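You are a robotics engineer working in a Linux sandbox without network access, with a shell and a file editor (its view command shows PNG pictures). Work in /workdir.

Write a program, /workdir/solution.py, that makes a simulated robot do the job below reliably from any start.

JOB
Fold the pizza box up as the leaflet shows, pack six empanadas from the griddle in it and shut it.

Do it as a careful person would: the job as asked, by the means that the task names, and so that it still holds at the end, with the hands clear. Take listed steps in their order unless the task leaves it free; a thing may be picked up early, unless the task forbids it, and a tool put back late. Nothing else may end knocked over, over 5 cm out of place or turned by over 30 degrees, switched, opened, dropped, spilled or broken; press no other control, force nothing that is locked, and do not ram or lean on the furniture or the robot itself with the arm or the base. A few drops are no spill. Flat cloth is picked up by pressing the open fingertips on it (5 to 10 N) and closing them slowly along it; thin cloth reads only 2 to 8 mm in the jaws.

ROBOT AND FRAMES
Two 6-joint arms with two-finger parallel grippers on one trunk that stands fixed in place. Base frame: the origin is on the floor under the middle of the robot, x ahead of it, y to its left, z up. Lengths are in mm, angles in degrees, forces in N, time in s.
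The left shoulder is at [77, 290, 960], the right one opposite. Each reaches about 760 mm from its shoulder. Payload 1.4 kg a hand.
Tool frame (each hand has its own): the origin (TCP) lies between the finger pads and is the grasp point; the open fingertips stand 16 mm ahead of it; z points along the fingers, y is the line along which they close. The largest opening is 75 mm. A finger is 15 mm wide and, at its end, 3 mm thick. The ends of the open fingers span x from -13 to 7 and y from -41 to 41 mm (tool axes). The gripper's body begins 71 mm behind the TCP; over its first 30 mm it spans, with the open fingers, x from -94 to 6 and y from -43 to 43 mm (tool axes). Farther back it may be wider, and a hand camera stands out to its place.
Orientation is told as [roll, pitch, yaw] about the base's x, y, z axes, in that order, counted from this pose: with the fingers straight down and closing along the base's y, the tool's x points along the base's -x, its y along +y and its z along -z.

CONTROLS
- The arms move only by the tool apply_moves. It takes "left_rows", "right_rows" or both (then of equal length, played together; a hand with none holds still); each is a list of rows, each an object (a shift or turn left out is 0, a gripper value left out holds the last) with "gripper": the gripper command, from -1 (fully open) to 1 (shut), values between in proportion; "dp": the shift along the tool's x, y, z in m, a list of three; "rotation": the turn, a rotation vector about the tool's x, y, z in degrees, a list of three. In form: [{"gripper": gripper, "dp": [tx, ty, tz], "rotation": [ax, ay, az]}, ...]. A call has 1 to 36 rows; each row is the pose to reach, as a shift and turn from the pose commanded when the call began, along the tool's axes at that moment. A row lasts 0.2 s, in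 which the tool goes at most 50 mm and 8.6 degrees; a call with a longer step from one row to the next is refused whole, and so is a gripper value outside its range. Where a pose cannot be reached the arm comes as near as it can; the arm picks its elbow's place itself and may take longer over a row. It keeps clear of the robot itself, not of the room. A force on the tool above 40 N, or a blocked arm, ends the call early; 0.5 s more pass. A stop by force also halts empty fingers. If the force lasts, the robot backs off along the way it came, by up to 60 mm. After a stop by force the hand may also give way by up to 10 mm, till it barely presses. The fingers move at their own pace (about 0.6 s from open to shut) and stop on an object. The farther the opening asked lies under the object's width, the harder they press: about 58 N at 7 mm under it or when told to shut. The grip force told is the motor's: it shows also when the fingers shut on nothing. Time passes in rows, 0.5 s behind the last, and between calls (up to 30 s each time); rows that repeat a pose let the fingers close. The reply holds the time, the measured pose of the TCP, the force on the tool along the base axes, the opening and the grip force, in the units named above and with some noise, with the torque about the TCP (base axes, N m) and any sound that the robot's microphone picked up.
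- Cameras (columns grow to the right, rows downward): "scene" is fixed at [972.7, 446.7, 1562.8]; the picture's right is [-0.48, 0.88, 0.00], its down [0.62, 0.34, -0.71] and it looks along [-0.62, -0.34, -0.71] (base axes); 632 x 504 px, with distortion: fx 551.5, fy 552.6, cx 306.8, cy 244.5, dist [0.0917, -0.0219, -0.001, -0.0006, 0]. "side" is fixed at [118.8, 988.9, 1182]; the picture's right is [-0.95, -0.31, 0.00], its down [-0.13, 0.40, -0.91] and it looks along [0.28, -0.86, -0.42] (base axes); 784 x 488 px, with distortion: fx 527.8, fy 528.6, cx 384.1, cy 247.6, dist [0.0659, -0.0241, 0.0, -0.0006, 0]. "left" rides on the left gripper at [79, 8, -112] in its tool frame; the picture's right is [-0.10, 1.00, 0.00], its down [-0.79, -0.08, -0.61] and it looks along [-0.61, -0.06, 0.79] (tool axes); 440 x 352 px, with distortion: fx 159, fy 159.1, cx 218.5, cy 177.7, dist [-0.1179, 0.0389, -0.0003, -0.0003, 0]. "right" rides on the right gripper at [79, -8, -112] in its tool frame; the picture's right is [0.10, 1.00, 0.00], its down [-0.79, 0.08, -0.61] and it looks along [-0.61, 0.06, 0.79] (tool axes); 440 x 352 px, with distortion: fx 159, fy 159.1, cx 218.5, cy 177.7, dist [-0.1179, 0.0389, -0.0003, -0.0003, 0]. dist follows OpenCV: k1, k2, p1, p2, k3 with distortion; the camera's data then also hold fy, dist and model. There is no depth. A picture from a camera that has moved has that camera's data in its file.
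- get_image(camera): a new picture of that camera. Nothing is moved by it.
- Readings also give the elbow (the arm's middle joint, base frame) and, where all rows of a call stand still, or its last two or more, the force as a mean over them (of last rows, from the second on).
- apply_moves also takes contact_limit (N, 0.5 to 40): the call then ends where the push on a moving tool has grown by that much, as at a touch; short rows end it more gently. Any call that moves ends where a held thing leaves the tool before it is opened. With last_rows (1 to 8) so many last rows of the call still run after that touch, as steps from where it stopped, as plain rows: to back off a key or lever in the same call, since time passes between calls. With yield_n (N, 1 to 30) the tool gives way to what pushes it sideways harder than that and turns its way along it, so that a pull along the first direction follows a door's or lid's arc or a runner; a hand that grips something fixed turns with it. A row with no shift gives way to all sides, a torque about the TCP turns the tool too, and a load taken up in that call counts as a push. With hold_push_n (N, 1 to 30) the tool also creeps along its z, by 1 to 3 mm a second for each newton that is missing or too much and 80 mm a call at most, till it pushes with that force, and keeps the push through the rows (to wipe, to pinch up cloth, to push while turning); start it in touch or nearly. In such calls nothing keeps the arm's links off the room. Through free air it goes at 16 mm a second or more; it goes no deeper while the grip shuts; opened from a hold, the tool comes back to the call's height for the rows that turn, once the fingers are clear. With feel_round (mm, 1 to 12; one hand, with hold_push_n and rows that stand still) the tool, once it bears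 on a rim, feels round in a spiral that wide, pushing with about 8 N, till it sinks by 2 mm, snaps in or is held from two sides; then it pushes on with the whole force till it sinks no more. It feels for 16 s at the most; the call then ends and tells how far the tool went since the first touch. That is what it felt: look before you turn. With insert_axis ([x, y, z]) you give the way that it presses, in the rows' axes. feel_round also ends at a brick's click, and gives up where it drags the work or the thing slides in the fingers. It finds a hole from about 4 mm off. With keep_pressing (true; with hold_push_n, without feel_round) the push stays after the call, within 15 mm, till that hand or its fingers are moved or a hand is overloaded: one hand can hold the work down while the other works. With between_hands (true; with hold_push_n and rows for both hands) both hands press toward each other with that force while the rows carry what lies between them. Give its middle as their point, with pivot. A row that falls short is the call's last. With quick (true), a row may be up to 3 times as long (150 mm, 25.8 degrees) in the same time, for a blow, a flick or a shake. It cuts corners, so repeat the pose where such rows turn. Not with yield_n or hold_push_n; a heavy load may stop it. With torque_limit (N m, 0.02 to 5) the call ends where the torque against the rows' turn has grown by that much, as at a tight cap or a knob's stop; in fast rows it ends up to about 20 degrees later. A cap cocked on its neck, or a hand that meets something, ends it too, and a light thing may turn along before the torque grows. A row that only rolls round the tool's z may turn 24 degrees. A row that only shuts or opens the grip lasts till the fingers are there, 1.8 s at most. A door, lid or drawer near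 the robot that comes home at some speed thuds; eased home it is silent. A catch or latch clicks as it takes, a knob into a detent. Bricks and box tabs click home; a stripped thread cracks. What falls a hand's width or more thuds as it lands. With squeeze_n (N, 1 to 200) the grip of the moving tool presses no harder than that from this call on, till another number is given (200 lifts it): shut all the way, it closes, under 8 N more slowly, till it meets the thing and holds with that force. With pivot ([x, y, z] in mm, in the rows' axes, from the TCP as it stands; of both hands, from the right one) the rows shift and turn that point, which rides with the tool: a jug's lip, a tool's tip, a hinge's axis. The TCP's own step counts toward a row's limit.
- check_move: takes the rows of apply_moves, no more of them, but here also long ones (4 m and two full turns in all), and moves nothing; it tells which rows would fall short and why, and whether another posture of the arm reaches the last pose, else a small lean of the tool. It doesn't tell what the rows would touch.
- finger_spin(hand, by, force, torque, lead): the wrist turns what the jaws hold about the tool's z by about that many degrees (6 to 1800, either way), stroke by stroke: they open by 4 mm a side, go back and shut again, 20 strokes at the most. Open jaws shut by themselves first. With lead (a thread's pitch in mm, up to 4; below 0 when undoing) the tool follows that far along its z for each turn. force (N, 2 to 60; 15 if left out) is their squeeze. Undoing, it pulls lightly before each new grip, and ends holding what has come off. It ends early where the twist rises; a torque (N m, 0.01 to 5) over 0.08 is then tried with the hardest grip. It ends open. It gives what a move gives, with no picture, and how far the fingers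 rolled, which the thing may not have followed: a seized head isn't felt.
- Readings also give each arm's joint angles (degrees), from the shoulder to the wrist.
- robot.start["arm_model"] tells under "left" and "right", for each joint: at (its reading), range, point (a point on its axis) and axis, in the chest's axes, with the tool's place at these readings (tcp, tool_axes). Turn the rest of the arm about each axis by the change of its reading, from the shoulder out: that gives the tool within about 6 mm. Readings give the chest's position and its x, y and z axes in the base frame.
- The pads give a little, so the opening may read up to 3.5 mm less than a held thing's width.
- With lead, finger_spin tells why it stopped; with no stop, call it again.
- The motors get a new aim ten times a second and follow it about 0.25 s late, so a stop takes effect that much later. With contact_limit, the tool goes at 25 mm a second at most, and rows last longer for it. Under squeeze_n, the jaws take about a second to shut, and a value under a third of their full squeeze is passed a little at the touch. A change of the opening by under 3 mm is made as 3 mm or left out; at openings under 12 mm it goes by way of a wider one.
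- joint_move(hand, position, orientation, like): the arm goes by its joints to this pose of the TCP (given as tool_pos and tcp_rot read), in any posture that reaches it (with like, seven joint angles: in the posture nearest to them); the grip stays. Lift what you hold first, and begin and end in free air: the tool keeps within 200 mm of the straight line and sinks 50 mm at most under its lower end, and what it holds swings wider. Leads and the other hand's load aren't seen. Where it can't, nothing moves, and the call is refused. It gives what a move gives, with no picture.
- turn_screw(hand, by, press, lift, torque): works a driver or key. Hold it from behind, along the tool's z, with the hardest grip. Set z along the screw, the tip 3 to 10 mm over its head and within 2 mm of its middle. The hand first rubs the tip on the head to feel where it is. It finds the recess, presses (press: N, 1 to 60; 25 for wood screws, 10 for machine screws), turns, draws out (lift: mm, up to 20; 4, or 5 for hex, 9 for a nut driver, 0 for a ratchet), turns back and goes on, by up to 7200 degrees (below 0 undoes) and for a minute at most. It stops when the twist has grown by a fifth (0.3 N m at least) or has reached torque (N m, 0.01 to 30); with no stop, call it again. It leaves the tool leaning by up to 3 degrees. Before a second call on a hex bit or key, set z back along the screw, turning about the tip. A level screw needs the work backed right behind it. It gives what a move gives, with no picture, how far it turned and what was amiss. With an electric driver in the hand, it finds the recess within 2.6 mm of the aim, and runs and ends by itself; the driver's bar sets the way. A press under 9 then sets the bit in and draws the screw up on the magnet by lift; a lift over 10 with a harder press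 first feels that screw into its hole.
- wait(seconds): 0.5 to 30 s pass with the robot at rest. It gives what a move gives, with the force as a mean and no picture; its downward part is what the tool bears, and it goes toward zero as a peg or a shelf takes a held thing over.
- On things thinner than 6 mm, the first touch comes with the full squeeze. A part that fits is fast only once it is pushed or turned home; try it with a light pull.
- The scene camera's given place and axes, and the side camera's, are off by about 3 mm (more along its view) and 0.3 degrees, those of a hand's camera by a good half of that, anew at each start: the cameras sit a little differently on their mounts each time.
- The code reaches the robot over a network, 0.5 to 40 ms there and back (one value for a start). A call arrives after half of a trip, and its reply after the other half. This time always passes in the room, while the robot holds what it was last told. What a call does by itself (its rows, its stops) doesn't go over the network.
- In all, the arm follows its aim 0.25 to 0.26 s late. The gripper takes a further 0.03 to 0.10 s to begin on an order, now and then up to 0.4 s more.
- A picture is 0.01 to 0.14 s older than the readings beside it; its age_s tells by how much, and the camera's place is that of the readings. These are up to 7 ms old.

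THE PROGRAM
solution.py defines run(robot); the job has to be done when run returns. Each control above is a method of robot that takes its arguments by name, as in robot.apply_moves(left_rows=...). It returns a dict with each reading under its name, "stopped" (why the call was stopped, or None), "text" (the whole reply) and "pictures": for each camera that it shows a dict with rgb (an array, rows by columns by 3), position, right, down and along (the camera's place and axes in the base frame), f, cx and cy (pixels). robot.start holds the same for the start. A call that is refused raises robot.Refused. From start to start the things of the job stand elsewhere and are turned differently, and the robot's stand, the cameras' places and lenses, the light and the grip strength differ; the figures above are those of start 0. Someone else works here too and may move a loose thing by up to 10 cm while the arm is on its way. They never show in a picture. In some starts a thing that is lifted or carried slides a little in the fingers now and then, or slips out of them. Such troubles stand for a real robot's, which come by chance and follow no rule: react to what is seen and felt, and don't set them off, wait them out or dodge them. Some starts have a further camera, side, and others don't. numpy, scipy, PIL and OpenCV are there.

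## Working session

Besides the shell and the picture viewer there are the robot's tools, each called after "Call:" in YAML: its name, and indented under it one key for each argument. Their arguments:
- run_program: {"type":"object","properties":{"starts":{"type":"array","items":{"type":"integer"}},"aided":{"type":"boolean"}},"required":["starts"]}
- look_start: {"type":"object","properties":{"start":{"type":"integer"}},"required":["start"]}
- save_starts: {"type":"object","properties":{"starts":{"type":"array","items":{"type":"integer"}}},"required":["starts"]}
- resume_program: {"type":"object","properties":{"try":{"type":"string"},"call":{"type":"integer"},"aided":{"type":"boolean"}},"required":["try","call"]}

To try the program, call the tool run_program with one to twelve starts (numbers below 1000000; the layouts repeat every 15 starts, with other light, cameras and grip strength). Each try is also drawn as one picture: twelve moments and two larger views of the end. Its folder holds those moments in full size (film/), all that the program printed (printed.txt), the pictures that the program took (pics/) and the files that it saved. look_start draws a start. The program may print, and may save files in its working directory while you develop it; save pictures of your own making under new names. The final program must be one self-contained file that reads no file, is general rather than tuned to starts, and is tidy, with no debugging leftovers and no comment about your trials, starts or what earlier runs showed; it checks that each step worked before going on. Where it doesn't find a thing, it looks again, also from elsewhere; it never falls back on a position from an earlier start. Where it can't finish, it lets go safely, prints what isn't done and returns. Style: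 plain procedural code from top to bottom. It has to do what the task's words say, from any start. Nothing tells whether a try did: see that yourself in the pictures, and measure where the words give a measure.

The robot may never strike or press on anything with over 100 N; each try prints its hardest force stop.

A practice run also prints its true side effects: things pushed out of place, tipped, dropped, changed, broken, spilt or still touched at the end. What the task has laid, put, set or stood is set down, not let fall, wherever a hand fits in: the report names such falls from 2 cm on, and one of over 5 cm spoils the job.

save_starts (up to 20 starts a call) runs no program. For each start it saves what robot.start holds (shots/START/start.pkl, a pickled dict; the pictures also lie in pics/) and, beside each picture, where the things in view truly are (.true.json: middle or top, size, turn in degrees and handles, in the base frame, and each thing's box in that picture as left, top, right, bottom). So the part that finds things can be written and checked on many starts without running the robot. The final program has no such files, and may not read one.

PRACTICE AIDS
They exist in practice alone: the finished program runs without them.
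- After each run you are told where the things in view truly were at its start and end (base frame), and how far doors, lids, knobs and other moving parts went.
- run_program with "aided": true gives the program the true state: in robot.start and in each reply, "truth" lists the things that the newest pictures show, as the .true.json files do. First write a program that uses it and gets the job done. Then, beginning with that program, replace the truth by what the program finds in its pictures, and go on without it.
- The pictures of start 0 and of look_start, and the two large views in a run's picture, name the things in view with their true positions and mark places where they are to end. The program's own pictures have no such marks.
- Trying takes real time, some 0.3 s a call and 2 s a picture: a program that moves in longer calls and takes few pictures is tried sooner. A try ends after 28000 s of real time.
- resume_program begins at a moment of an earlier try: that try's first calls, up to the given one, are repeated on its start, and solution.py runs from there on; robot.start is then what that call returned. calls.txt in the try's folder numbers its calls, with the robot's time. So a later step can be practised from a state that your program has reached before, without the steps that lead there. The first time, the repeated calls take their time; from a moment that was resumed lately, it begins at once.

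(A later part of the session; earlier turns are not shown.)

Call:
run_program:
  starts: [0,1,2,3,5,6,7,8,10,11,12,14]
  aided: true

```text
start 0: the program ran to its end; ended at 1384 s after 753 calls; force stops 3, the hardest at 40 N; side effects: none; picture: runs/111_start0/film.png
truly, at the start (base frame, mm): pizza box middle [303.0, 180.0, 741.0], turned -2.0 degrees; empanada middle [557.0, -196.0, 757.0], turned -5.0 degrees; pizza box inside top [303.0, 182.0, 743.0], turned -2.0 degrees; empanada middle [454.0, -190.0, 757.0], turned 3.0 degrees; empanada middle [352.0, -185.0, 757.0], turned -8.0 degrees; empanada middle [356.0, -107.0, 757.0], turned 1.0 degrees; empanada middle [459.0, -112.0, 757.0], turned -6.0 degrees; empanada middle [562.0, -118.0, 757.0], turned 2.0 degrees; sponge middle [210.0, -540.0, 836.0], turned 0.0 degrees; pizza box front wall middle [299.0, 53.0, 741.0], turned to -0.0 degrees (shut 90.0, open 0.0); pizza box wall top middle [298.0, 24.0, 741.0], turned to -0.0 degrees (shut 90.0, open 0.0); pastry ball middle [280.0, -670.0, 836.0], turned 41.0 degrees; pastry ball middle [210.0, -670.0, 836.0], turned 83.0 degrees; pizza box right side middle [430.0, 176.0, 741.0], turned to 0.0 degrees (shut 90.0, open 0.0); pizza box inner wall middle [297.0, -5.0, 741.0], turned to 0.0 degrees (shut 90.0, open 0.0); pizza box right front ear middle [426.0, 49.0, 741.0], turned to -0.0 degrees (shut 90.0, open 0.0)
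truly, at the end (base frame, mm): pizza box middle [391.0, 56.0, 741.0], turned 3.0 degrees; empanada middle [349.0, 2.0, 756.0], turned 6.0 degrees; pizza box inside top [390.0, 58.0, 743.0], turned 3.0 degrees; empanada middle [347.0, 52.0, 756.0], turned 9.0 degrees; empanada middle [344.0, 106.0, 756.0], turned 6.0 degrees; empanada middle [438.0, 11.0, 756.0], turned 6.0 degrees; empanada middle [432.0, 60.0, 756.0], turned 7.0 degrees; empanada middle [432.0, 114.0, 756.0], turned 7.0 degrees; pizza box wall top middle [397.0, -42.0, 793.0], turned to 81.2 degrees (shut 90.0, open 0.0); griddle middle [457.0, -153.0, 745.0], turned -93.0 degrees; pizza box front wall middle [397.0, -45.0, 767.0], turned to 89.5 degrees (shut 90.0, open 0.0); pizza box inner wall middle [396.0, -38.0, 768.0], turned to 97.9 degrees (shut 90.0, open 0.0); pizza box lid flap middle [396.0, -34.0, 765.0], turned to 86.4 degrees (shut 90.0, open 0.0); pizza box right front ear middle [469.0, -37.0, 767.0], turned to 89.6 degrees (shut 90.0, open 0.0); pizza box lid middle [390.0, 63.0, 789.0], turned to 93.5 degrees (shut 90.0, open 0.0); pizza box left side middle [289.0, 50.0, 767.0], turned to 89.5 degrees (shut 90.0, open 0.0)
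truly, parts that move: pizza box front wall turns from 90 (shut) to 0 (open) degrees: -0 at the start, -0 to 90.6 on the way, 89.5 at the end; pizza box wall top turns from 90 (shut) to 0 (open) degrees: -0 at the start, -0 to 81.4 on the way, 81.2 at the end; pizza box right side turns from 90 (shut) to 0 (open) degrees: 0 at the start, 0 to 135.9 on the way, 89.5 at the end; pizza box inner wall turns from 90 (shut) to 0 (open) degrees: 0 at the start, 0 to 122.7 on the way, 97.9 at the end; pizza box right front ear turns from 90 (shut) to 0 (open) degrees: -0 at the start, -2.2 to 152.5 on the way, 89.6 at the end; pizza box left side turns from 90 (shut) to 0 (open) degrees: 0 at the start, 0 to 135.2 on the way, 89.5 at the end; pizza box back wall turns from 90 (shut) to 0 (open) degrees: -0 at the start, -2.9 to 90.5 on the way, 88.4 at the end; pizza box right back ear turns from 90 (shut) to 0 (open) degrees: 0 at the start, -2.2 to 164.2 on the way, 89.6 at the end

start 1: the program ran to its end; ended at 1400 s after 758 calls; force stops 0; side effects: none; picture: runs/111_start1/film.png
truly, at the start (base frame, mm): pizza box middle [460.0, 87.0, 741.0], turned 2.0 degrees; empanada middle [479.0, -252.0, 757.0], turned -151.0 degrees; pizza box inside top [460.0, 88.0, 743.0], turned 2.0 degrees; empanada middle [510.0, -324.0, 757.0], turned -160.0 degrees; empanada middle [384.0, -292.0, 757.0], turned -159.0 degrees; empanada middle [415.0, -364.0, 757.0], turned -152.0 degrees; empanada middle [574.0, -211.0, 757.0], turned -162.0 degrees; empanada middle [605.0, -283.0, 757.0], turned -153.0 degrees; sponge middle [310.0, -640.0, 836.0], turned 0.0 degrees; kitchen scale middle [70.0, -700.0, 829.0], turned 180.0 degrees; pastry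 ball middle [310.0, -770.0, 836.0], turned 83.0 degrees; pizza box left front ear middle [336.0, -44.0, 741.0], turned to -0.0 degrees (shut 90.0, open 0.0); pizza box left side middle [333.0, 83.0, 741.0], turned to 0.0 degrees (shut 90.0, open 0.0); pestle middle [190.0, -850.0, 890.0], turned 0.0 degrees; pastry ball middle [380.0, -770.0, 836.0], turned 41.0 degrees; pizza box front wall middle [463.0, -40.0, 741.0], turned to -0.0 degrees (shut 90.0, open 0.0)
truly, at the end (base frame, mm): pizza box middle [386.0, 52.0, 741.0], turned 3.0 degrees; empanada middle [345.0, 0.0, 756.0], turned -177.0 degrees; pizza box inside top [386.0, 54.0, 743.0], turned 3.0 degrees; empanada middle [343.0, 49.0, 756.0], turned -177.0 degrees; empanada middle [339.0, 103.0, 756.0], turned -178.0 degrees; empanada middle [434.0, 7.0, 756.0], turned -177.0 degrees; empanada middle [432.0, 58.0, 756.0], turned -178.0 degrees; empanada middle [427.0, 111.0, 756.0], turned -178.0 degrees; pizza box wall top middle [391.0, -46.0, 793.0], turned to 85.8 degrees (shut 90.0, open 0.0); pizza box front wall middle [392.0, -49.0, 767.0], turned to 89.5 degrees (shut 90.0, open 0.0); pizza box inner wall middle [391.0, -42.0, 768.0], turned to 93.4 degrees (shut 90.0, open 0.0); pizza box lid flap middle [391.0, -37.0, 765.0], turned to 85.4 degrees (shut 90.0, open 0.0); pizza box right front ear middle [464.0, -42.0, 767.0], turned to 89.6 degrees (shut 90.0, open 0.0); griddle middle [494.0, -286.0, 745.0], turned 113.0 degrees; pizza box lid middle [385.0, 60.0, 789.0], turned to 94.3 degrees (shut 90.0, open 0.0); pizza box left side middle [284.0, 47.0, 767.0], turned to 89.6 degrees (shut 90.0, open 0.0)
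truly, parts that move: pizza box left front ear turns from 90 (shut) to 0 (open) degrees: -0 at the start, -2.3 to 152.8 on the way, 89.6 at the end; pizza box left side turns from 90 (shut) to 0 (open) degrees: 0 at the start, 0 to 136.1 on the way, 89.6 at the end; pizza box front wall turns from 90 (shut) to 0 (open) degrees: -0 at the start, -0 to 90.5 on the way, 89.5 at the end; pizza box wall top turns from 90 (shut) to 0 (open) degrees: -0 at the start, -0 to 85.9 on the way, 85.8 at the end; pizza box inner wall turns from 90 (shut) to 0 (open) degrees: 0 at the start, 0 to 116.4 on the way, 93.4 at the end; pizza box left back ear turns from 90 (shut) to 0 (open) degrees: 0 at the start, -2.4 to 168.5 on the way, 89.5 at the end; pizza box back wall turns from 90 (shut) to 0 (open) degrees: -0 at the start, -2.9 to 90.6 on the way, 87.6 at the end; pizza box right side turns from 90 (shut) to 0 (open) degrees: 0 at the start, 0 to 135.4 on the way, 89.6 at the end

start 2: the program ran to its end; ended at 1672 s after 735 calls; force stops 0; side effects: none; picture: runs/111_start2/film.png
truly, at the start (base frame, mm): pizza box middle [396.0, 88.0, 741.0], turned 26.0 degrees; empanada middle [447.0, -205.0, 757.0], turned 10.0 degrees; pizza box inside top [395.0, 90.0, 743.0], turned 26.0 degrees; empanada middle [454.0, -283.0, 757.0], turned 3.0 degrees; empanada middle [242.0, -224.0, 757.0], turned 9.0 degrees; empanada middle [345.0, -214.0, 757.0], turned 2.0 degrees; empanada middle [351.0, -292.0, 757.0], turned 11.0 degrees; empanada middle [249.0, -301.0, 757.0], turned 0.0 degrees; pizza box left side middle [282.0, 31.0, 741.0], turned to 0.0 degrees (shut 90.0, open 0.0); griddle middle [348.0, -255.0, 745.0], turned -85.0 degrees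; pizza box left front ear middle [339.0, -83.0, 741.0], turned to -0.0 degrees (shut 90.0, open 0.0); pizza box left back ear middle [226.0, 145.0, 741.0], turned to 0.0 degrees (shut 90.0, open 0.0); pizza box front wall middle [453.0, -26.0, 741.0], turned to -0.0 degrees (shut 90.0, open 0.0); pizza box wall top middle [465.0, -52.0, 741.0], turned to -0.0 degrees (shut 90.0, open 0.0); pizza box back wall middle [339.0, 202.0, 741.0], turned to -0.0 degrees (shut 90.0, open 0.0); pizza box inner wall middle [478.0, -77.0, 741.0], turned to 0.0 degrees (shut 90.0, open 0.0)
truly, at the end (base frame, mm): pizza box middle [389.0, 59.0, 742.0], turned 3.0 degrees; empanada middle [447.0, -205.0, 757.0], turned 10.0 degrees; pizza box inside top [389.0, 61.0, 743.0], turned 3.0 degrees; empanada middle [454.0, -283.0, 757.0], turned 3.0 degrees; empanada middle [242.0, -224.0, 757.0], turned 9.0 degrees; empanada middle [345.0, -214.0, 757.0], turned 2.0 degrees; empanada middle [351.0, -292.0, 757.0], turned 11.0 degrees; empanada middle [249.0, -301.0, 757.0], turned 0.0 degrees; griddle middle [348.0, -255.0, 745.0], turned -85.0 degrees; pizza box left front ear middle [322.0, -43.0, 768.0], turned to 89.6 degrees (shut 90.0, open 0.0); pizza box front wall middle [395.0, -43.0, 767.0], turned to 89.5 degrees (shut 90.0, open 0.0); pizza box wall top middle [395.0, -39.0, 793.0], turned to 80.4 degrees (shut 90.0, open 0.0); pizza box inner wall middle [395.0, -36.0, 769.0], turned to 98.7 degrees (shut 90.0, open 0.0); pizza box lid flap middle [370.0, 415.0, 759.0], turned to 57.9 degrees (shut 90.0, open 0.0); pizza box left lid wing middle [279.0, 306.0, 762.0], turned to 92.3 degrees (shut 90.0, open 0.0); pizza box left side middle [287.0, 53.0, 767.0], turned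 to 88.8 degrees (shut 90.0, open 0.0)
truly, parts that move: pizza box left side turns from 90 (shut) to 0 (open) degrees: 0 at the start, 0 to 135.7 on the way, 88.8 at the end; pizza box left front ear turns from 90 (shut) to 0 (open) degrees: -0 at the start, -1.9 to 166.9 on the way, 89.6 at the end; pizza box left back ear turns from 90 (shut) to 0 (open) degrees: 0 at the start, -2 to 168.2 on the way, 95 at the end; pizza box front wall turns from 90 (shut) to 0 (open) degrees: -0 at the start, -0.1 to 90.6 on the way, 89.5 at the end; pizza box wall top turns from 90 (shut) to 0 (open) degrees: -0 at the start, -0 to 80.5 on the way, 80.4 at the end; pizza box back wall turns from 90 (shut) to 0 (open) degrees: -0 at the start, -2.9 to 0.5 on the way, -0 at the end; pizza box inner wall turns from 90 (shut) to 0 (open) degrees: 0 at the start, 0 to 114.7 on the way, 98.7 at the end; pizza box right side turns from 90 (shut) to 0 (open) degrees: 0 at the start, 0 to 135.9 on the way, 89.4 at the end
FAILED not all six empanadas are in the box

start 3: the program ran to its end; ended at 1517 s after 801 calls; force stops 1, the hardest at 40 N; side effects: wj tin was pushed out of place; wj box lid is still touched; picture: runs/111_start3/film.png
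truly, at the start (base frame, mm): pizza box middle [389.0, 212.0, 741.0], turned -5.0 degrees; empanada middle [567.0, -209.0, 757.0], turned -8.0 degrees; pizza box inside top [389.0, 213.0, 743.0], turned -5.0 degrees; empanada middle [574.0, -132.0, 757.0], turned -1.0 degrees; empanada middle [369.0, -112.0, 757.0], turned -2.0 degrees; empanada middle [472.0, -122.0, 757.0], turned -9.0 degrees; empanada middle [464.0, -199.0, 757.0], turned 0.0 degrees; empanada middle [362.0, -189.0, 757.0], turned -11.0 degrees; griddle middle [468.0, -162.0, 745.0], turned -96.0 degrees; pizza box left front ear middle [251.0, 97.0, 741.0], turned to -0.0 degrees (shut 90.0, open 0.0); pizza box wall top middle [374.0, 56.0, 741.0], turned to -0.0 degrees (shut 90.0, open 0.0); pizza box front wall middle [377.0, 85.0, 741.0], turned to -0.0 degrees (shut 90.0, open 0.0); sponge middle [310.0, -540.0, 836.0], turned 0.0 degrees; pizza box inner wall middle [372.0, 28.0, 741.0], turned to 0.0 degrees (shut 90.0, open 0.0); pizza box left side middle [262.0, 224.0, 741.0], turned to 0.0 degrees (shut 90.0, open 0.0); pizza box right front ear middle [504.0, 73.0, 741.0], turned to -0.0 degrees (shut 90.0, open 0.0)
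truly, at the end (base frame, mm): pizza box middle [386.0, -49.0, 741.0], turned 4.0 degrees; empanada middle [344.0, -97.0, 756.0], turned 10.0 degrees; pizza box inside top [386.0, -47.0, 743.0], turned 4.0 degrees; empanada middle [345.0, -44.0, 756.0], turned 6.0 degrees; empanada middle [344.0, 6.0, 756.0], turned 4.0 degrees; empanada middle [433.0, -90.0, 756.0], turned 5.0 degrees; empanada middle [433.0, -37.0, 756.0], turned 6.0 degrees; empanada middle [426.0, 13.0, 756.0], turned 6.0 degrees; pizza box lid middle [376.0, 93.0, 880.0], turned to 23.2 degrees (shut 90.0, open 0.0); pizza box back wall middle [378.0, 66.0, 763.0], turned to 58.3 degrees (shut 90.0, open 0.0); pizza box right lid wing middle [478.0, 81.0, 887.0], turned to 78.4 degrees (shut 90.0, open 0.0); pizza box right back ear middle [452.0, 52.0, 767.0], turned to 94.0 degrees (shut 90.0, open 0.0); pizza box left lid wing middle [280.0, 67.0, 887.0], turned to 89.8 degrees (shut 90.0, open 0.0); pizza box left back ear middle [306.0, 42.0, 767.0], turned to 93.8 degrees (shut 90.0, open 0.0); pizza box lid flap middle [376.0, 90.0, 988.0], turned to 64.5 degrees (shut 90.0, open 0.0); pizza box wall top middle [393.0, -147.0, 793.0], turned to 89.3 degrees (shut 90.0, open 0.0)
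truly, parts that move: pizza box left front ear turns from 90 (shut) to 0 (open) degrees: -0 at the start, -2 to 154.8 on the way, 89.6 at the end; pizza box wall top turns from 90 (shut) to 0 (open) degrees: -0 at the start, -0 to 89.5 on the way, 89.3 at the end; pizza box front wall turns from 90 (shut) to 0 (open) degrees: -0 at the start, -0 to 90.6 on the way, 89.4 at the end; pizza box inner wall turns from 90 (shut) to 0 (open) degrees: 0 at the start, 0 to 115.8 on the way, 89.9 at the end; pizza box left side turns from 90 (shut) to 0 (open) degrees: 0 at the start, 0 to 135.6 on the way, 89.1 at the end; pizza box right front ear turns from 90 (shut) to 0 (open) degrees: -0 at the start, -2 to 151.2 on the way, 89.6 at the end; pizza box right side turns from 90 (shut) to 0 (open) degrees: 0 at the start, 0 to 135.8 on the way, 89.1 at the end; pizza box back wall turns from 90 (shut) to 0 (open) degrees: -0 at the start, -3 to 90.7 on the way, 58.3 at the end
FAILED the lid does not stay shut

start 5: the program ran to its end; ended at 461 s after 249 calls; force stops 1, the hardest at 40 N; side effects: wj box is still touched; wj box left front ear is still touched; picture: runs/111_start5/film.png
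truly, at the start (base frame, mm): pizza box middle [398.0, 165.0, 741.0], turned -4.0 degrees; empanada middle [352.0, -120.0, 757.0], turned 154.0 degrees; pizza box inside top [398.0, 167.0, 743.0], turned -4.0 degrees; empanada middle [507.0, -276.0, 757.0], turned 160.0 degrees; empanada middle [446.0, -163.0, 757.0], turned 162.0 degrees; empanada middle [539.0, -205.0, 757.0], turned 151.0 degrees; empanada middle [413.0, -234.0, 757.0], turned 153.0 degrees; empanada middle [320.0, -191.0, 757.0], turned 161.0 degrees; pizza box left front ear middle [261.0, 48.0, 741.0], turned to -0.0 degrees (shut 90.0, open 0.0); pizza box front wall middle [388.0, 38.0, 741.0], turned to -0.0 degrees (shut 90.0, open 0.0); pizza box left side middle [271.0, 175.0, 741.0], turned to 0.0 degrees (shut 90.0, open 0.0); pizza box wall top middle [385.0, 9.0, 741.0], turned to -0.0 degrees (shut 90.0, open 0.0); pizza box inner wall middle [383.0, -19.0, 741.0], turned to -0.0 degrees (shut 90.0, open 0.0); griddle middle [430.0, -197.0, 745.0], turned 66.0 degrees; pizza box right front ear middle [514.0, 28.0, 741.0], turned to -0.0 degrees (shut 90.0, open 0.0); pizza box left back ear middle [281.0, 301.0, 741.0], turned to 0.0 degrees (shut 90.0, open 0.0)
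truly, at the end (base frame, mm): pizza box middle [382.0, 220.0, 742.0], turned 0.0 degrees; empanada middle [352.0, -118.0, 757.0], turned 153.0 degrees; pizza box inside top [382.0, 222.0, 743.0], turned 0.0 degrees; empanada middle [507.0, -276.0, 757.0], turned 160.0 degrees; empanada middle [446.0, -163.0, 757.0], turned 162.0 degrees; empanada middle [539.0, -205.0, 757.0], turned 151.0 degrees; empanada middle [413.0, -234.0, 757.0], turned 153.0 degrees; empanada middle [320.0, -191.0, 757.0], turned 161.0 degrees; pizza box right back ear middle [462.0, 316.0, 772.0], turned to 94.3 degrees (shut 90.0, open 0.0); pizza box left front ear middle [305.0, 127.0, 771.0], turned to 99.3 degrees (shut 90.0, open 0.0); pizza box front wall middle [381.0, 93.0, 742.0], turned to 0.2 degrees (shut 90.0, open 0.0); pizza box right side middle [489.0, 219.0, 767.0], turned to 77.9 degrees (shut 90.0, open 0.0); pizza box wall top middle [381.0, 64.0, 742.0], turned to 0.1 degrees (shut 90.0, open 0.0); pizza box inner wall middle [380.0, 36.0, 742.0], turned to 0.0 degrees (shut 90.0, open 0.0); pizza box right front ear middle [459.0, 120.0, 773.0], turned to 86.5 degrees (shut 90.0, open 0.0); pizza box back wall middle [383.0, 347.0, 742.0], turned to -0.0 degrees (shut 90.0, open 0.0)
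truly, parts that move: pizza box left front ear turns from 90 (shut) to 0 (open) degrees: -0 at the start, -3.6 to 156.9 on the way, 99.3 at the end; pizza box front wall turns from 90 (shut) to 0 (open) degrees: -0 at the start, -0 to 0.2 on the way, 0.2 at the end; pizza box left side turns from 90 (shut) to 0 (open) degrees: 0 at the start, 0 to 136.9 on the way, 80.3 at the end; pizza box wall top turns from 90 (shut) to 0 (open) degrees: -0 at the start, -0 to 0.3 on the way, 0.1 at the end; pizza box inner wall turns from 90 (shut) to 0 (open) degrees: -0 at the start, -0 to -0 on the way, 0 at the end; pizza box right front ear turns from 90 (shut) to 0 (open) degrees: -0 at the start, -2 to 152.6 on the way, 86.5 at the end; pizza box left back ear turns from 90 (shut) to 0 (open) degrees: 0 at the start, -3.7 to 166.3 on the way, 94.7 at the end; pizza box right side turns from 90 (shut) to 0 (open) degrees: 0 at the start, 0 to 135.8 on the way, 77.9 at the end
FAILED stopped in row 10 (left hand): the force on the tool passed its limit at 40 N (the readings are from

start 6: the program ran to its end; ended at 499 s after 259 calls; force stops 0; side effects: wj box inner is still touched; wj box right side is still touched; picture: runs/111_start6/film.png
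truly, at the start (base frame, mm): pizza box middle [408.0, 156.0, 741.0], turned 8.0 degrees; empanada middle [358.0, -203.0, 757.0], turned -6.0 degrees; pizza box inside top [408.0, 158.0, 743.0], turned 8.0 degrees; empanada middle [460.0, -205.0, 757.0], turned 5.0 degrees; empanada middle [359.0, -125.0, 757.0], turned 3.0 degrees; empanada middle [563.0, -207.0, 757.0], turned -3.0 degrees; empanada middle [462.0, -127.0, 757.0], turned -4.0 degrees; empanada middle [565.0, -129.0, 757.0], turned 4.0 degrees; pizza box left side middle [283.0, 138.0, 741.0], turned to 0.0 degrees (shut 90.0, open 0.0); pizza box left front ear middle [301.0, 12.0, 741.0], turned to -0.0 degrees (shut 90.0, open 0.0); pizza box front wall middle [427.0, 30.0, 741.0], turned to -0.0 degrees (shut 90.0, open 0.0); pizza box wall top middle [431.0, 2.0, 741.0], turned to -0.0 degrees (shut 90.0, open 0.0); pizza box inner wall middle [435.0, -27.0, 741.0], turned to 0.0 degrees (shut 90.0, open 0.0); pizza box left back ear middle [265.0, 263.0, 741.0], turned to 0.0 degrees (shut 90.0, open 0.0); pizza box back wall middle [390.0, 282.0, 741.0], turned to -0.0 degrees (shut 90.0, open 0.0); griddle middle [461.0, -168.0, 745.0], turned -91.0 degrees
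truly, at the end (base frame, mm): pizza box middle [397.0, 201.0, 741.0], turned 4.0 degrees; empanada middle [358.0, -203.0, 757.0], turned -6.0 degrees; pizza box inside top [397.0, 202.0, 743.0], turned 4.0 degrees; empanada middle [460.0, -205.0, 757.0], turned 5.0 degrees; empanada middle [359.0, -125.0, 757.0], turned 3.0 degrees; empanada middle [563.0, -207.0, 757.0], turned -3.0 degrees; empanada middle [462.0, -127.0, 757.0], turned -4.0 degrees; empanada middle [565.0, -129.0, 757.0], turned 4.0 degrees; pizza box right back ear middle [461.0, 302.0, 766.0], turned to 95.2 degrees (shut 90.0, open 0.0); pizza box inner wall middle [402.0, 129.0, 800.0], turned to 15.4 degrees (shut 90.0, open 0.0); pizza box wall top middle [404.0, 101.0, 794.0], turned to 66.6 degrees (shut 90.0, open 0.0); pizza box right side middle [497.0, 208.0, 767.0], turned to 92.0 degrees (shut 90.0, open 0.0); pizza box left front ear middle [329.0, 101.0, 770.0], turned to 98.3 degrees (shut 90.0, open 0.0); pizza box front wall middle [405.0, 99.0, 767.0], turned to 88.2 degrees (shut 90.0, open 0.0); pizza box back wall middle [387.0, 328.0, 741.0], turned to 0.0 degrees (shut 90.0, open 0.0); pizza box left side middle [293.0, 193.0, 767.0], turned to 83.9 degrees (shut 90.0, open 0.0)
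truly, parts that move: pizza box left side turns from 90 (shut) to 0 (open) degrees: 0 at the start, 0 to 136.9 on the way, 83.9 at the end; pizza box left front ear turns from 90 (shut) to 0 (open) degrees: -0 at the start, -3.5 to 155.5 on the way, 98.3 at the end; pizza box front wall turns from 90 (shut) to 0 (open) degrees: -0 at the start, -0 to 90.6 on the way, 88.2 at the end; pizza box wall top turns from 90 (shut) to 0 (open) degrees: -0 at the start, -0 to 81.5 on the way, 66.6 at the end; pizza box inner wall turns from 90 (shut) to 0 (open) degrees: 0 at the start, 0 to 26.8 on the way, 15.4 at the end; pizza box left back ear turns from 90 (shut) to 0 (open) degrees: 0 at the start, -3.7 to 167.7 on the way, 96 at the end; pizza box back wall turns from 90 (shut) to 0 (open) degrees: -0 at the start, -2.9 to 0.4 on the way, 0 at the end; pizza box right side turns from 90 (shut) to 0 (open) degrees: 0 at the start, 0 to 136 on the way, 92 at the end
FAILED the inner wall did not go down

start 7: the program ran to its end; ended at 1396 s after 744 calls; force stops 0; side effects: none; picture: runs/111_start7/film.png
truly, at the start (base frame, mm): pizza box middle [421.0, 233.0, 741.0], turned -3.0 degrees; empanada middle [461.0, -321.0, 757.0], turned 119.0 degrees; pizza box inside top [422.0, 235.0, 743.0], turned -3.0 degrees; empanada middle [375.0, -134.0, 757.0], turned 120.0 degrees; empanada middle [445.0, -101.0, 757.0], turned 113.0 degrees; empanada middle [532.0, -288.0, 757.0], turned 110.0 degrees; empanada middle [489.0, -195.0, 757.0], turned 121.0 degrees; empanada middle [418.0, -228.0, 757.0], turned 112.0 degrees; griddle middle [455.0, -211.0, 745.0], turned 25.0 degrees; pizza box left front ear middle [287.0, 113.0, 741.0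], turned to -0.0 degrees (shut 90.0, open 0.0); pizza box wall top middle [412.0, 77.0, 741.0], turned to -0.0 degrees (shut 90.0, open 0.0); pizza box front wall middle [414.0, 106.0, 741.0], turned to -0.0 degrees (shut 90.0, open 0.0); pizza box inner wall middle [410.0, 49.0, 741.0], turned to -0.0 degrees (shut 90.0, open 0.0); pizza box left side middle [295.0, 241.0, 741.0], turned to 0.0 degrees (shut 90.0, open 0.0); sponge middle [310.0, -540.0, 836.0], turned 0.0 degrees; pizza box right front ear middle [541.0, 98.0, 741.0], turned to -0.0 degrees (shut 90.0, open 0.0)
truly, at the end (base frame, mm): pizza box middle [387.0, 61.0, 741.0], turned 3.0 degrees; empanada middle [348.0, 8.0, 756.0], turned 5.0 degrees; pizza box inside top [387.0, 63.0, 743.0], turned 3.0 degrees; empanada middle [344.0, 58.0, 756.0], turned -179.0 degrees; empanada middle [345.0, 111.0, 756.0], turned 4.0 degrees; empanada middle [435.0, 14.0, 756.0], turned -179.0 degrees; empanada middle [431.0, 64.0, 756.0], turned -179.0 degrees; empanada middle [429.0, 117.0, 756.0], turned -180.0 degrees; pizza box wall top middle [392.0, -37.0, 793.0], turned to 80.9 degrees (shut 90.0, open 0.0); pizza box front wall middle [392.0, -41.0, 767.0], turned to 89.5 degrees (shut 90.0, open 0.0); pizza box inner wall middle [391.0, -33.0, 769.0], turned to 98.2 degrees (shut 90.0, open 0.0); griddle middle [455.0, -219.0, 745.0], turned 24.0 degrees; pizza box lid flap middle [391.0, -30.0, 765.0], turned to 88.2 degrees (shut 90.0, open 0.0); pizza box right front ear middle [464.0, -34.0, 767.0], turned to 89.6 degrees (shut 90.0, open 0.0); pizza box lid middle [386.0, 66.0, 789.0], turned to 92.1 degrees (shut 90.0, open 0.0); pizza box left lid wing middle [290.0, 59.0, 769.0], turned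 to 90.6 degrees (shut 90.0, open 0.0)
truly, parts that move: pizza box left front ear turns from 90 (shut) to 0 (open) degrees: -0 at the start, -1.3 to 157.8 on the way, 89.6 at the end; pizza box wall top turns from 90 (shut) to 0 (open) degrees: -0 at the start, -0 to 81 on the way, 80.9 at the end; pizza box front wall turns from 90 (shut) to 0 (open) degrees: -0 at the start, -0 to 90.6 on the way, 89.5 at the end; pizza box inner wall turns from 90 (shut) to 0 (open) degrees: -0 at the start, -0 to 122.7 on the way, 98.2 at the end; pizza box left side turns from 90 (shut) to 0 (open) degrees: 0 at the start, 0 to 134.9 on the way, 89.5 at the end; pizza box right front ear turns from 90 (shut) to 0 (open) degrees: -0 at the start, -2.3 to 153.2 on the way, 89.6 at the end; pizza box back wall turns from 90 (shut) to 0 (open) degrees: -0 at the start, -2.9 to 90.5 on the way, 89.9 at the end; pizza box right side turns from 90 (shut) to 0 (open) degrees: 0 at the start, 0 to 136 on the way, 89.4 at the end

start 8: the program ran to its end; ended at 339 s after 190 calls; force stops 0; side effects: none; picture: runs/111_start8/film.png
truly, at the start (base frame, mm): pizza box middle [334.0, 128.0, 741.0], turned 19.0 degrees; empanada middle [449.0, -220.0, 757.0], turned 8.0 degrees; pizza box inside top [334.0, 129.0, 743.0], turned 19.0 degrees; empanada middle [550.0, -139.0, 757.0], turned 7.0 degrees; empanada middle [552.0, -217.0, 757.0], turned 0.0 degrees; empanada middle [344.0, -145.0, 757.0], turned 6.0 degrees; empanada middle [447.0, -142.0, 757.0], turned -1.0 degrees; empanada middle [346.0, -223.0, 757.0], turned -3.0 degrees; pizza box front wall middle [375.0, 7.0, 741.0], turned to -0.0 degrees (shut 90.0, open 0.0); pizza box left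 side middle [214.0, 87.0, 741.0], turned to 0.0 degrees (shut 90.0, open 0.0); pizza box wall top middle [384.0, -20.0, 741.0], turned to -0.0 degrees (shut 90.0, open 0.0); pizza box left front ear middle [255.0, -34.0, 741.0], turned to -0.0 degrees (shut 90.0, open 0.0); pizza box inner wall middle [393.0, -47.0, 741.0], turned to 0.0 degrees (shut 90.0, open 0.0); pizza box right side middle [455.0, 168.0, 741.0], turned to 0.0 degrees (shut 90.0, open 0.0); pizza box right front ear middle [495.0, 48.0, 741.0], turned to -0.0 degrees (shut 90.0, open 0.0); pizza box back wall middle [293.0, 248.0, 741.0], turned to -0.0 degrees (shut 90.0, open 0.0)
truly, at the end (base frame, mm): pizza box middle [378.0, 205.0, 742.0], turned 10.0 degrees; empanada middle [449.0, -220.0, 757.0], turned 8.0 degrees; pizza box inside top [377.0, 207.0, 743.0], turned 10.0 degrees; empanada middle [549.0, -139.0, 757.0], turned 7.0 degrees; empanada middle [552.0, -217.0, 757.0], turned 0.0 degrees; empanada middle [343.0, -146.0, 757.0], turned 6.0 degrees; empanada middle [446.0, -142.0, 757.0], turned -1.0 degrees; empanada middle [346.0, -224.0, 757.0], turned -3.0 degrees; pizza box left front ear middle [292.0, 61.0, 766.0], turned to -1.1 degrees (shut 90.0, open 0.0); pizza box inner wall middle [409.0, 23.0, 742.0], turned to 0.0 degrees (shut 90.0, open 0.0); pizza box wall top middle [404.0, 51.0, 742.0], turned to 0.3 degrees (shut 90.0, open 0.0); pizza box front wall middle [399.0, 80.0, 742.0], turned to 0.0 degrees (shut 90.0, open 0.0); pizza box right front ear middle [507.0, 98.0, 766.0], turned to 1.3 degrees (shut 90.0, open 0.0); griddle middle [448.0, -183.0, 745.0], turned -88.0 degrees; pizza box left side middle [271.0, 187.0, 766.0], turned to 74.6 degrees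 (shut 90.0, open 0.0); pizza box right side middle [486.0, 224.0, 766.0], turned to 70.0 degrees (shut 90.0, open 0.0)
truly, parts that move: pizza box front wall turns from 90 (shut) to 0 (open) degrees: -0 at the start, -0 to 0.1 on the way, 0 at the end; pizza box left side turns from 90 (shut) to 0 (open) degrees: 0 at the start, 0 to 136.4 on the way, 74.6 at the end; pizza box wall top turns from 90 (shut) to 0 (open) degrees: -0 at the start, -0 to 0.3 on the way, 0.3 at the end; pizza box left front ear turns from 90 (shut) to 0 (open) degrees: -0 at the start, -2.8 to -0 on the way, -1.1 at the end; pizza box inner wall turns from 90 (shut) to 0 (open) degrees: 0 at the start, 0 to 0 on the way, 0 at the end; pizza box right side turns from 90 (shut) to 0 (open) degrees: 0 at the start, 0 to 136.2 on the way, 70 at the end; pizza box right front ear turns from 90 (shut) to 0 (open) degrees: -0 at the start, -2.6 to 1.4 on the way, 1.3 at the end; pizza box back wall turns from 90 (shut) to 0 (open) degrees: -0 at the start, -0.2 to 0.3 on the way, -0.1 at the end
FAILED a move fell short

start 10: the program ran to its end; ended at 1333 s after 712 calls; force stops 0; side effects: none; picture: runs/111_start10/film.png
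truly, at the start (base frame, mm): pizza box middle [428.0, 163.0, 741.0], turned -3.0 degrees; empanada middle [453.0, -306.0, 757.0], turned -1.0 degrees; pizza box inside top [428.0, 165.0, 743.0], turned -3.0 degrees; empanada middle [448.0, -228.0, 757.0], turned 8.0 degrees; empanada middle [551.0, -221.0, 757.0], turned 1.0 degrees; empanada middle [659.0, -293.0, 757.0], turned 2.0 degrees; empanada middle [556.0, -299.0, 757.0], turned 10.0 degrees; empanada middle [654.0, -215.0, 757.0], turned 9.0 degrees; sponge middle [310.0, -590.0, 836.0], turned 0.0 degrees; pastry ball middle [310.0, -720.0, 836.0], turned 83.0 degrees; pastry ball middle [380.0, -720.0, 836.0], turned 41.0 degrees; pizza box left front ear middle [296.0, 42.0, 741.0], turned to -0.0 degrees (shut 90.0, open 0.0); pestle middle [190.0, -800.0, 890.0], turned 0.0 degrees; kitchen scale middle [70.0, -650.0, 829.0], turned 180.0 degrees; pizza box left side middle [301.0, 169.0, 741.0], turned to 0.0 degrees (shut 90.0, open 0.0); pizza box front wall middle [422.0, 36.0, 741.0], turned to -0.0 degrees (shut 90.0, open 0.0)
truly, at the end (base frame, mm): pizza box wall top middle [394.0, -39.0, 793.0], turned to 80.4 degrees (shut 90.0, open 0.0); pizza box front wall middle [394.0, -42.0, 767.0], turned to 89.5 degrees (shut 90.0, open 0.0); pizza box inner wall middle [394.0, -35.0, 769.0], turned to 98.7 degrees (shut 90.0, open 0.0); pizza box lid flap middle [394.0, -31.0, 765.0], turned to 86.8 degrees (shut 90.0, open 0.0); pizza box lid middle [388.0, 66.0, 789.0], turned to 93.2 degrees (shut 90.0, open 0.0); griddle middle [554.0, -262.0, 745.0], turned -86.0 degrees; pizza box left lid wing middle [292.0, 57.0, 769.0], turned to 91.5 degrees (shut 90.0, open 0.0); pizza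 box left side middle [287.0, 53.0, 767.0], turned to 89.5 degrees (shut 90.0, open 0.0); pizza box right side middle [490.0, 66.0, 767.0], turned to 89.5 degrees (shut 90.0, open 0.0); pizza box back wall middle [382.0, 162.0, 767.0], turned to 88.7 degrees (shut 90.0, open 0.0); pizza box left back ear middle [309.0, 153.0, 767.0], turned to 91.3 degrees (shut 90.0, open 0.0); pizza box leaflet middle [725.0, 92.0, 873.0], turned -89.0 degrees
truly, parts that move: pizza box left front ear turns from 90 (shut) to 0 (open) degrees: -0 at the start, -2.3 to 157.7 on the way, 89.6 at the end; pizza box left side turns from 90 (shut) to 0 (open) degrees: 0 at the start, 0 to 136.2 on the way, 89.5 at the end; pizza box front wall turns from 90 (shut) to 0 (open) degrees: -0 at the start, -0 to 90.5 on the way, 89.5 at the end; pizza box wall top turns from 90 (shut) to 0 (open) degrees: -0 at the start, -0 to 80.6 on the way, 80.4 at the end; pizza box inner wall turns from 90 (shut) to 0 (open) degrees: 0 at the start, 0 to 115.4 on the way, 98.7 at the end; kitchen scale tare button slides from 0 (shut) to 2 (open) mm: -0 at the start, -0 to -0 on the way, -0 at the end; pizza box back wall turns from 90 (shut) to 0 (open) degrees: -0 at the start, -3 to 90.5 on the way, 88.7 at the end; pizza box right side turns from 90 (shut) to 0 (open) degrees: 0 at the start, 0 to 135.7 on the way, 89.5 at the end

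start 11: the program ran to its end; ended at 1217 s after 648 calls; force stops 0; side effects: none; picture: runs/111_start11/film.png
truly, at the start (base frame, mm): pizza box middle [351.0, 110.0, 741.0], turned 27.0 degrees; empanada middle [409.0, -199.0, 757.0], turned 169.0 degrees; pizza box inside top [351.0, 112.0, 743.0], turned 27.0 degrees; empanada middle [507.0, -228.0, 757.0], turned 158.0 degrees; empanada middle [288.0, -244.0, 757.0], turned 168.0 degrees; empanada middle [386.0, -273.0, 757.0], turned 160.0 degrees; empanada middle [310.0, -169.0, 757.0], turned 161.0 degrees; empanada middle [485.0, -303.0, 757.0], turned 167.0 degrees; griddle middle [398.0, -234.0, 745.0], turned 73.0 degrees; pizza box left side middle [238.0, 52.0, 741.0], turned to 0.0 degrees (shut 90.0, open 0.0); pizza box left front ear middle [297.0, -62.0, 741.0], turned to -0.0 degrees (shut 90.0, open 0.0); pizza box left back ear middle [180.0, 164.0, 741.0], turned to 0.0 degrees (shut 90.0, open 0.0); pizza box front wall middle [410.0, -3.0, 741.0], turned to -0.0 degrees (shut 90.0, open 0.0); pizza box inner wall middle [436.0, -54.0, 741.0], turned to 0.0 degrees (shut 90.0, open 0.0); pizza box wall top middle [423.0, -29.0, 741.0], turned to -0.0 degrees (shut 90.0, open 0.0); pizza box back wall middle [293.0, 223.0, 741.0], turned to -0.0 degrees (shut 90.0, open 0.0)
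truly, at the end (base frame, mm): pizza box middle [386.0, 49.0, 741.0], turned 3.0 degrees; empanada middle [349.0, -5.0, 756.0], turned -178.0 degrees; pizza box inside top [386.0, 51.0, 743.0], turned 3.0 degrees; empanada middle [344.0, 45.0, 756.0], turned -177.0 degrees; empanada middle [342.0, 99.0, 756.0], turned 180.0 degrees; empanada middle [438.0, 3.0, 756.0], turned -180.0 degrees; empanada middle [433.0, 56.0, 756.0], turned -179.0 degrees; empanada middle [429.0, 108.0, 756.0], turned 179.0 degrees; pizza box wall top middle [392.0, -49.0, 793.0], turned to 81.7 degrees (shut 90.0, open 0.0); pizza box front wall middle [392.0, -52.0, 767.0], turned to 89.5 degrees (shut 90.0, open 0.0); griddle middle [398.0, -235.0, 745.0], turned 74.0 degrees; pizza box inner wall middle [392.0, -45.0, 768.0], turned to 97.4 degrees (shut 90.0, open 0.0); pizza box lid flap middle [391.0, -41.0, 765.0], turned to 85.5 degrees (shut 90.0, open 0.0); pizza box right front ear middle [464.0, -45.0, 767.0], turned to 89.6 degrees (shut 90.0, open 0.0); pizza box lid middle [385.0, 56.0, 789.0], turned to 94.3 degrees (shut 90.0, open 0.0); pizza box left side middle [284.0, 43.0, 767.0], turned to 89.6 degrees (shut 90.0, open 0.0)
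truly, parts that move: pizza box left side turns from 90 (shut) to 0 (open) degrees: 0 at the start, 0 to 136.7 on the way, 89.6 at the end; pizza box left front ear turns from 90 (shut) to 0 (open) degrees: -0 at the start, -3.1 to 154.9 on the way, 89.6 at the end; pizza box left back ear turns from 90 (shut) to 0 (open) degrees: 0 at the start, -3.1 to 167.4 on the way, 89.9 at the end; pizza box front wall turns from 90 (shut) to 0 (open) degrees: -0 at the start, -0 to 90.5 on the way, 89.5 at the end; pizza box inner wall turns from 90 (shut) to 0 (open) degrees: 0 at the start, 0 to 116.5 on the way, 97.4 at the end; pizza box wall top turns from 90 (shut) to 0 (open) degrees: -0 at the start, -0 to 81.9 on the way, 81.7 at the end; pizza box back wall turns from 90 (shut) to 0 (open) degrees: -0 at the start, -2.9 to 90.5 on the way, 87.7 at the end; pizza box right side turns from 90 (shut) to 0 (open) degrees: 0 at the start, 0 to 136 on the way, 89.6 at the end

start 12: the program ran to its end; ended at 1717 s after 774 calls; force stops 0; side effects: none; picture: runs/111_start12/film.png
truly, at the start (base frame, mm): pizza box middle [374.0, 173.0, 741.0], turned -11.0 degrees; empanada middle [382.0, -110.0, 757.0], turned -2.0 degrees; pizza box inside top [375.0, 175.0, 743.0], turned -11.0 degrees; empanada middle [279.0, -112.0, 757.0], turned 5.0 degrees; empanada middle [486.0, -187.0, 757.0], turned -1.0 degrees; empanada middle [485.0, -109.0, 757.0], turned 6.0 degrees; empanada middle [280.0, -190.0, 757.0], turned -4.0 degrees; empanada middle [383.0, -188.0, 757.0], turned 7.0 degrees; pizza box left front ear middle [225.0, 72.0, 741.0], turned to -0.0 degrees (shut 90.0, open 0.0); pizza box front wall middle [350.0, 48.0,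 741.0], turned to -0.0 degrees (shut 90.0, open 0.0); pizza box wall top middle [345.0, 20.0, 741.0], turned to -0.0 degrees (shut 90.0, open 0.0); pizza box inner wall middle [339.0, -8.0, 741.0], turned to 0.0 degrees (shut 90.0, open 0.0); pizza box left side middle [249.0, 197.0, 741.0], turned to 0.0 degrees (shut 90.0, open 0.0); griddle middle [382.0, -151.0, 745.0], turned -89.0 degrees; pizza box right front ear middle [475.0, 24.0, 741.0], turned to -0.0 degrees (shut 90.0, open 0.0); pizza box right side middle [499.0, 149.0, 741.0], turned to 0.0 degrees (shut 90.0, open 0.0)
truly, at the end (base frame, mm): pizza box middle [392.0, 56.0, 742.0], turned 3.0 degrees; empanada middle [382.0, -110.0, 757.0], turned -2.0 degrees; pizza box inside top [392.0, 57.0, 743.0], turned 3.0 degrees; empanada middle [279.0, -112.0, 757.0], turned 5.0 degrees; empanada middle [486.0, -187.0, 757.0], turned -1.0 degrees; empanada middle [485.0, -109.0, 757.0], turned 6.0 degrees; empanada middle [280.0, -190.0, 757.0], turned -4.0 degrees; empanada middle [383.0, -188.0, 757.0], turned 7.0 degrees; pizza box left front ear middle [325.0, -47.0, 768.0], turned to 89.6 degrees (shut 90.0, open 0.0); griddle middle [382.0, -151.0, 745.0], turned -89.0 degrees; pizza box wall top middle [397.0, -43.0, 793.0], turned to 82.9 degrees (shut 90.0, open 0.0); pizza box front wall middle [397.0, -46.0, 767.0], turned to 89.5 degrees (shut 90.0, open 0.0); pizza box inner wall middle [397.0, -39.0, 768.0], turned to 96.2 degrees (shut 90.0, open 0.0); pizza box left side middle [290.0, 50.0, 767.0], turned to 88.9 degrees (shut 90.0, open 0.0); pizza box right front ear middle [469.0, -38.0, 767.0], turned to 89.6 degrees (shut 90.0, open 0.0); pizza box lid flap middle [372.0, 412.0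, 759.0], turned to 57.8 degrees (shut 90.0, open 0.0)
truly, parts that move: pizza box left front ear turns from 90 (shut) to 0 (open) degrees: -0 at the start, -2.2 to 155.5 on the way, 89.6 at the end; pizza box front wall turns from 90 (shut) to 0 (open) degrees: -0 at the start, -0 to 90.5 on the way, 89.5 at the end; pizza box wall top turns from 90 (shut) to 0 (open) degrees: -0 at the start, -0 to 83 on the way, 82.9 at the end; pizza box inner wall turns from 90 (shut) to 0 (open) degrees: 0 at the start, 0 to 113.5 on the way, 96.2 at the end; pizza box left side turns from 90 (shut) to 0 (open) degrees: 0 at the start, 0 to 135.7 on the way, 88.9 at the end; pizza box right front ear turns from 90 (shut) to 0 (open) degrees: -0 at the start, -1.4 to 154.7 on the way, 89.6 at the end; pizza box right side turns from 90 (shut) to 0 (open) degrees: 0 at the start, 0 to 135.4 on the way, 89.5 at the end; pizza box back wall turns from 90 (shut) to 0 (open) degrees: -0 at the start, -3 to 0.6 on the way, -0.1 at the end
FAILED not all six empanadas are in the box

start 14: the program ran to its end; ended at 1238 s after 658 calls; force stops 1, the hardest at 40 N; side effects: none; picture: runs/111_start14/film.png
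truly, at the start (base frame, mm): pizza box middle [398.0, 209.0, 741.0], turned 14.0 degrees; empanada middle [624.0, -249.0, 757.0], turned -19.0 degrees; pizza box inside top [398.0, 211.0, 743.0], turned 14.0 degrees; empanada middle [549.0, -144.0, 757.0], turned -20.0 degrees; empanada middle [526.0, -219.0, 757.0], turned -11.0 degrees; empanada middle [647.0, -175.0, 757.0], turned -12.0 degrees; empanada middle [428.0, -188.0, 757.0], turned -22.0 degrees; empanada middle [451.0, -114.0, 757.0], turned -13.0 degrees; pizza box left front ear middle [306.0, 55.0, 741.0], turned to -0.0 degrees (shut 90.0, open 0.0); pizza box left side middle [275.0, 178.0, 741.0], turned to 0.0 degrees (shut 90.0, open 0.0); pizza box front wall middle [429.0, 86.0, 741.0], turned to -0.0 degrees (shut 90.0, open 0.0); pizza box wall top middle [436.0, 58.0, 741.0], turned to -0.0 degrees (shut 90.0, open 0.0); pizza box inner wall middle [443.0, 30.0, 741.0], turned to -0.0 degrees (shut 90.0, open 0.0); griddle middle [537.0, -183.0, 745.0], turned -107.0 degrees; pizza box left back ear middle [244.0, 301.0, 741.0], turned to 0.0 degrees (shut 90.0, open 0.0); sponge middle [310.0, -540.0, 836.0], turned 0.0 degrees
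truly, at the end (base frame, mm): pizza box middle [388.0, 51.0, 741.0], turned 3.0 degrees; empanada middle [347.0, 2.0, 756.0], turned 7.0 degrees; pizza box inside top [388.0, 53.0, 743.0], turned 3.0 degrees; empanada middle [342.0, 49.0, 756.0], turned 7.0 degrees; empanada middle [341.0, 102.0, 756.0], turned 6.0 degrees; empanada middle [443.0, 4.0, 756.0], turned 5.0 degrees; empanada middle [432.0, 56.0, 756.0], turned 5.0 degrees; empanada middle [429.0, 108.0, 756.0], turned 5.0 degrees; pizza box wall top middle [393.0, -47.0, 793.0], turned to 81.4 degrees (shut 90.0, open 0.0); pizza box front wall middle [393.0, -50.0, 767.0], turned to 89.5 degrees (shut 90.0, open 0.0); pizza box inner wall middle [392.0, -43.0, 768.0], turned to 97.7 degrees (shut 90.0, open 0.0); pizza box lid flap middle [392.0, -39.0, 765.0], turned to 86.7 degrees (shut 90.0, open 0.0); pizza box right front ear middle [465.0, -43.0, 767.0], turned to 89.6 degrees (shut 90.0, open 0.0); griddle middle [537.0, -183.0, 745.0], turned -107.0 degrees; pizza box lid middle [387.0, 57.0, 789.0], turned to 93.3 degrees (shut 90.0, open 0.0); pizza box left side middle [286.0, 46.0, 767.0], turned to 89.5 degrees (shut 90.0, open 0.0)
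truly, parts that move: pizza box left front ear turns from 90 (shut) to 0 (open) degrees: -0 at the start, -1.4 to 155.2 on the way, 89.6 at the end; pizza box left side turns from 90 (shut) to 0 (open) degrees: 0 at the start, 0 to 135.5 on the way, 89.5 at the end; pizza box front wall turns from 90 (shut) to 0 (open) degrees: -0 at the start, -0 to 90.5 on the way, 89.5 at the end; pizza box wall top turns from 90 (shut) to 0 (open) degrees: -0 at the start, -0 to 81.6 on the way, 81.4 at the end; pizza box inner wall turns from 90 (shut) to 0 (open) degrees: -0 at the start, -0 to 115.4 on the way, 97.7 at the end; pizza box left back ear turns from 90 (shut) to 0 (open) degrees: 0 at the start, -1.3 to 168.4 on the way, 89.8 at the end; pizza box right side turns from 90 (shut) to 0 (open) degrees: 0 at the start, 0 to 136.3 on the way, 89.5 at the end; pizza box back wall turns from 90 (shut) to 0 (open) degrees: -0 at the start, -2.9 to 90.6 on the way, 88.7 at the end
```

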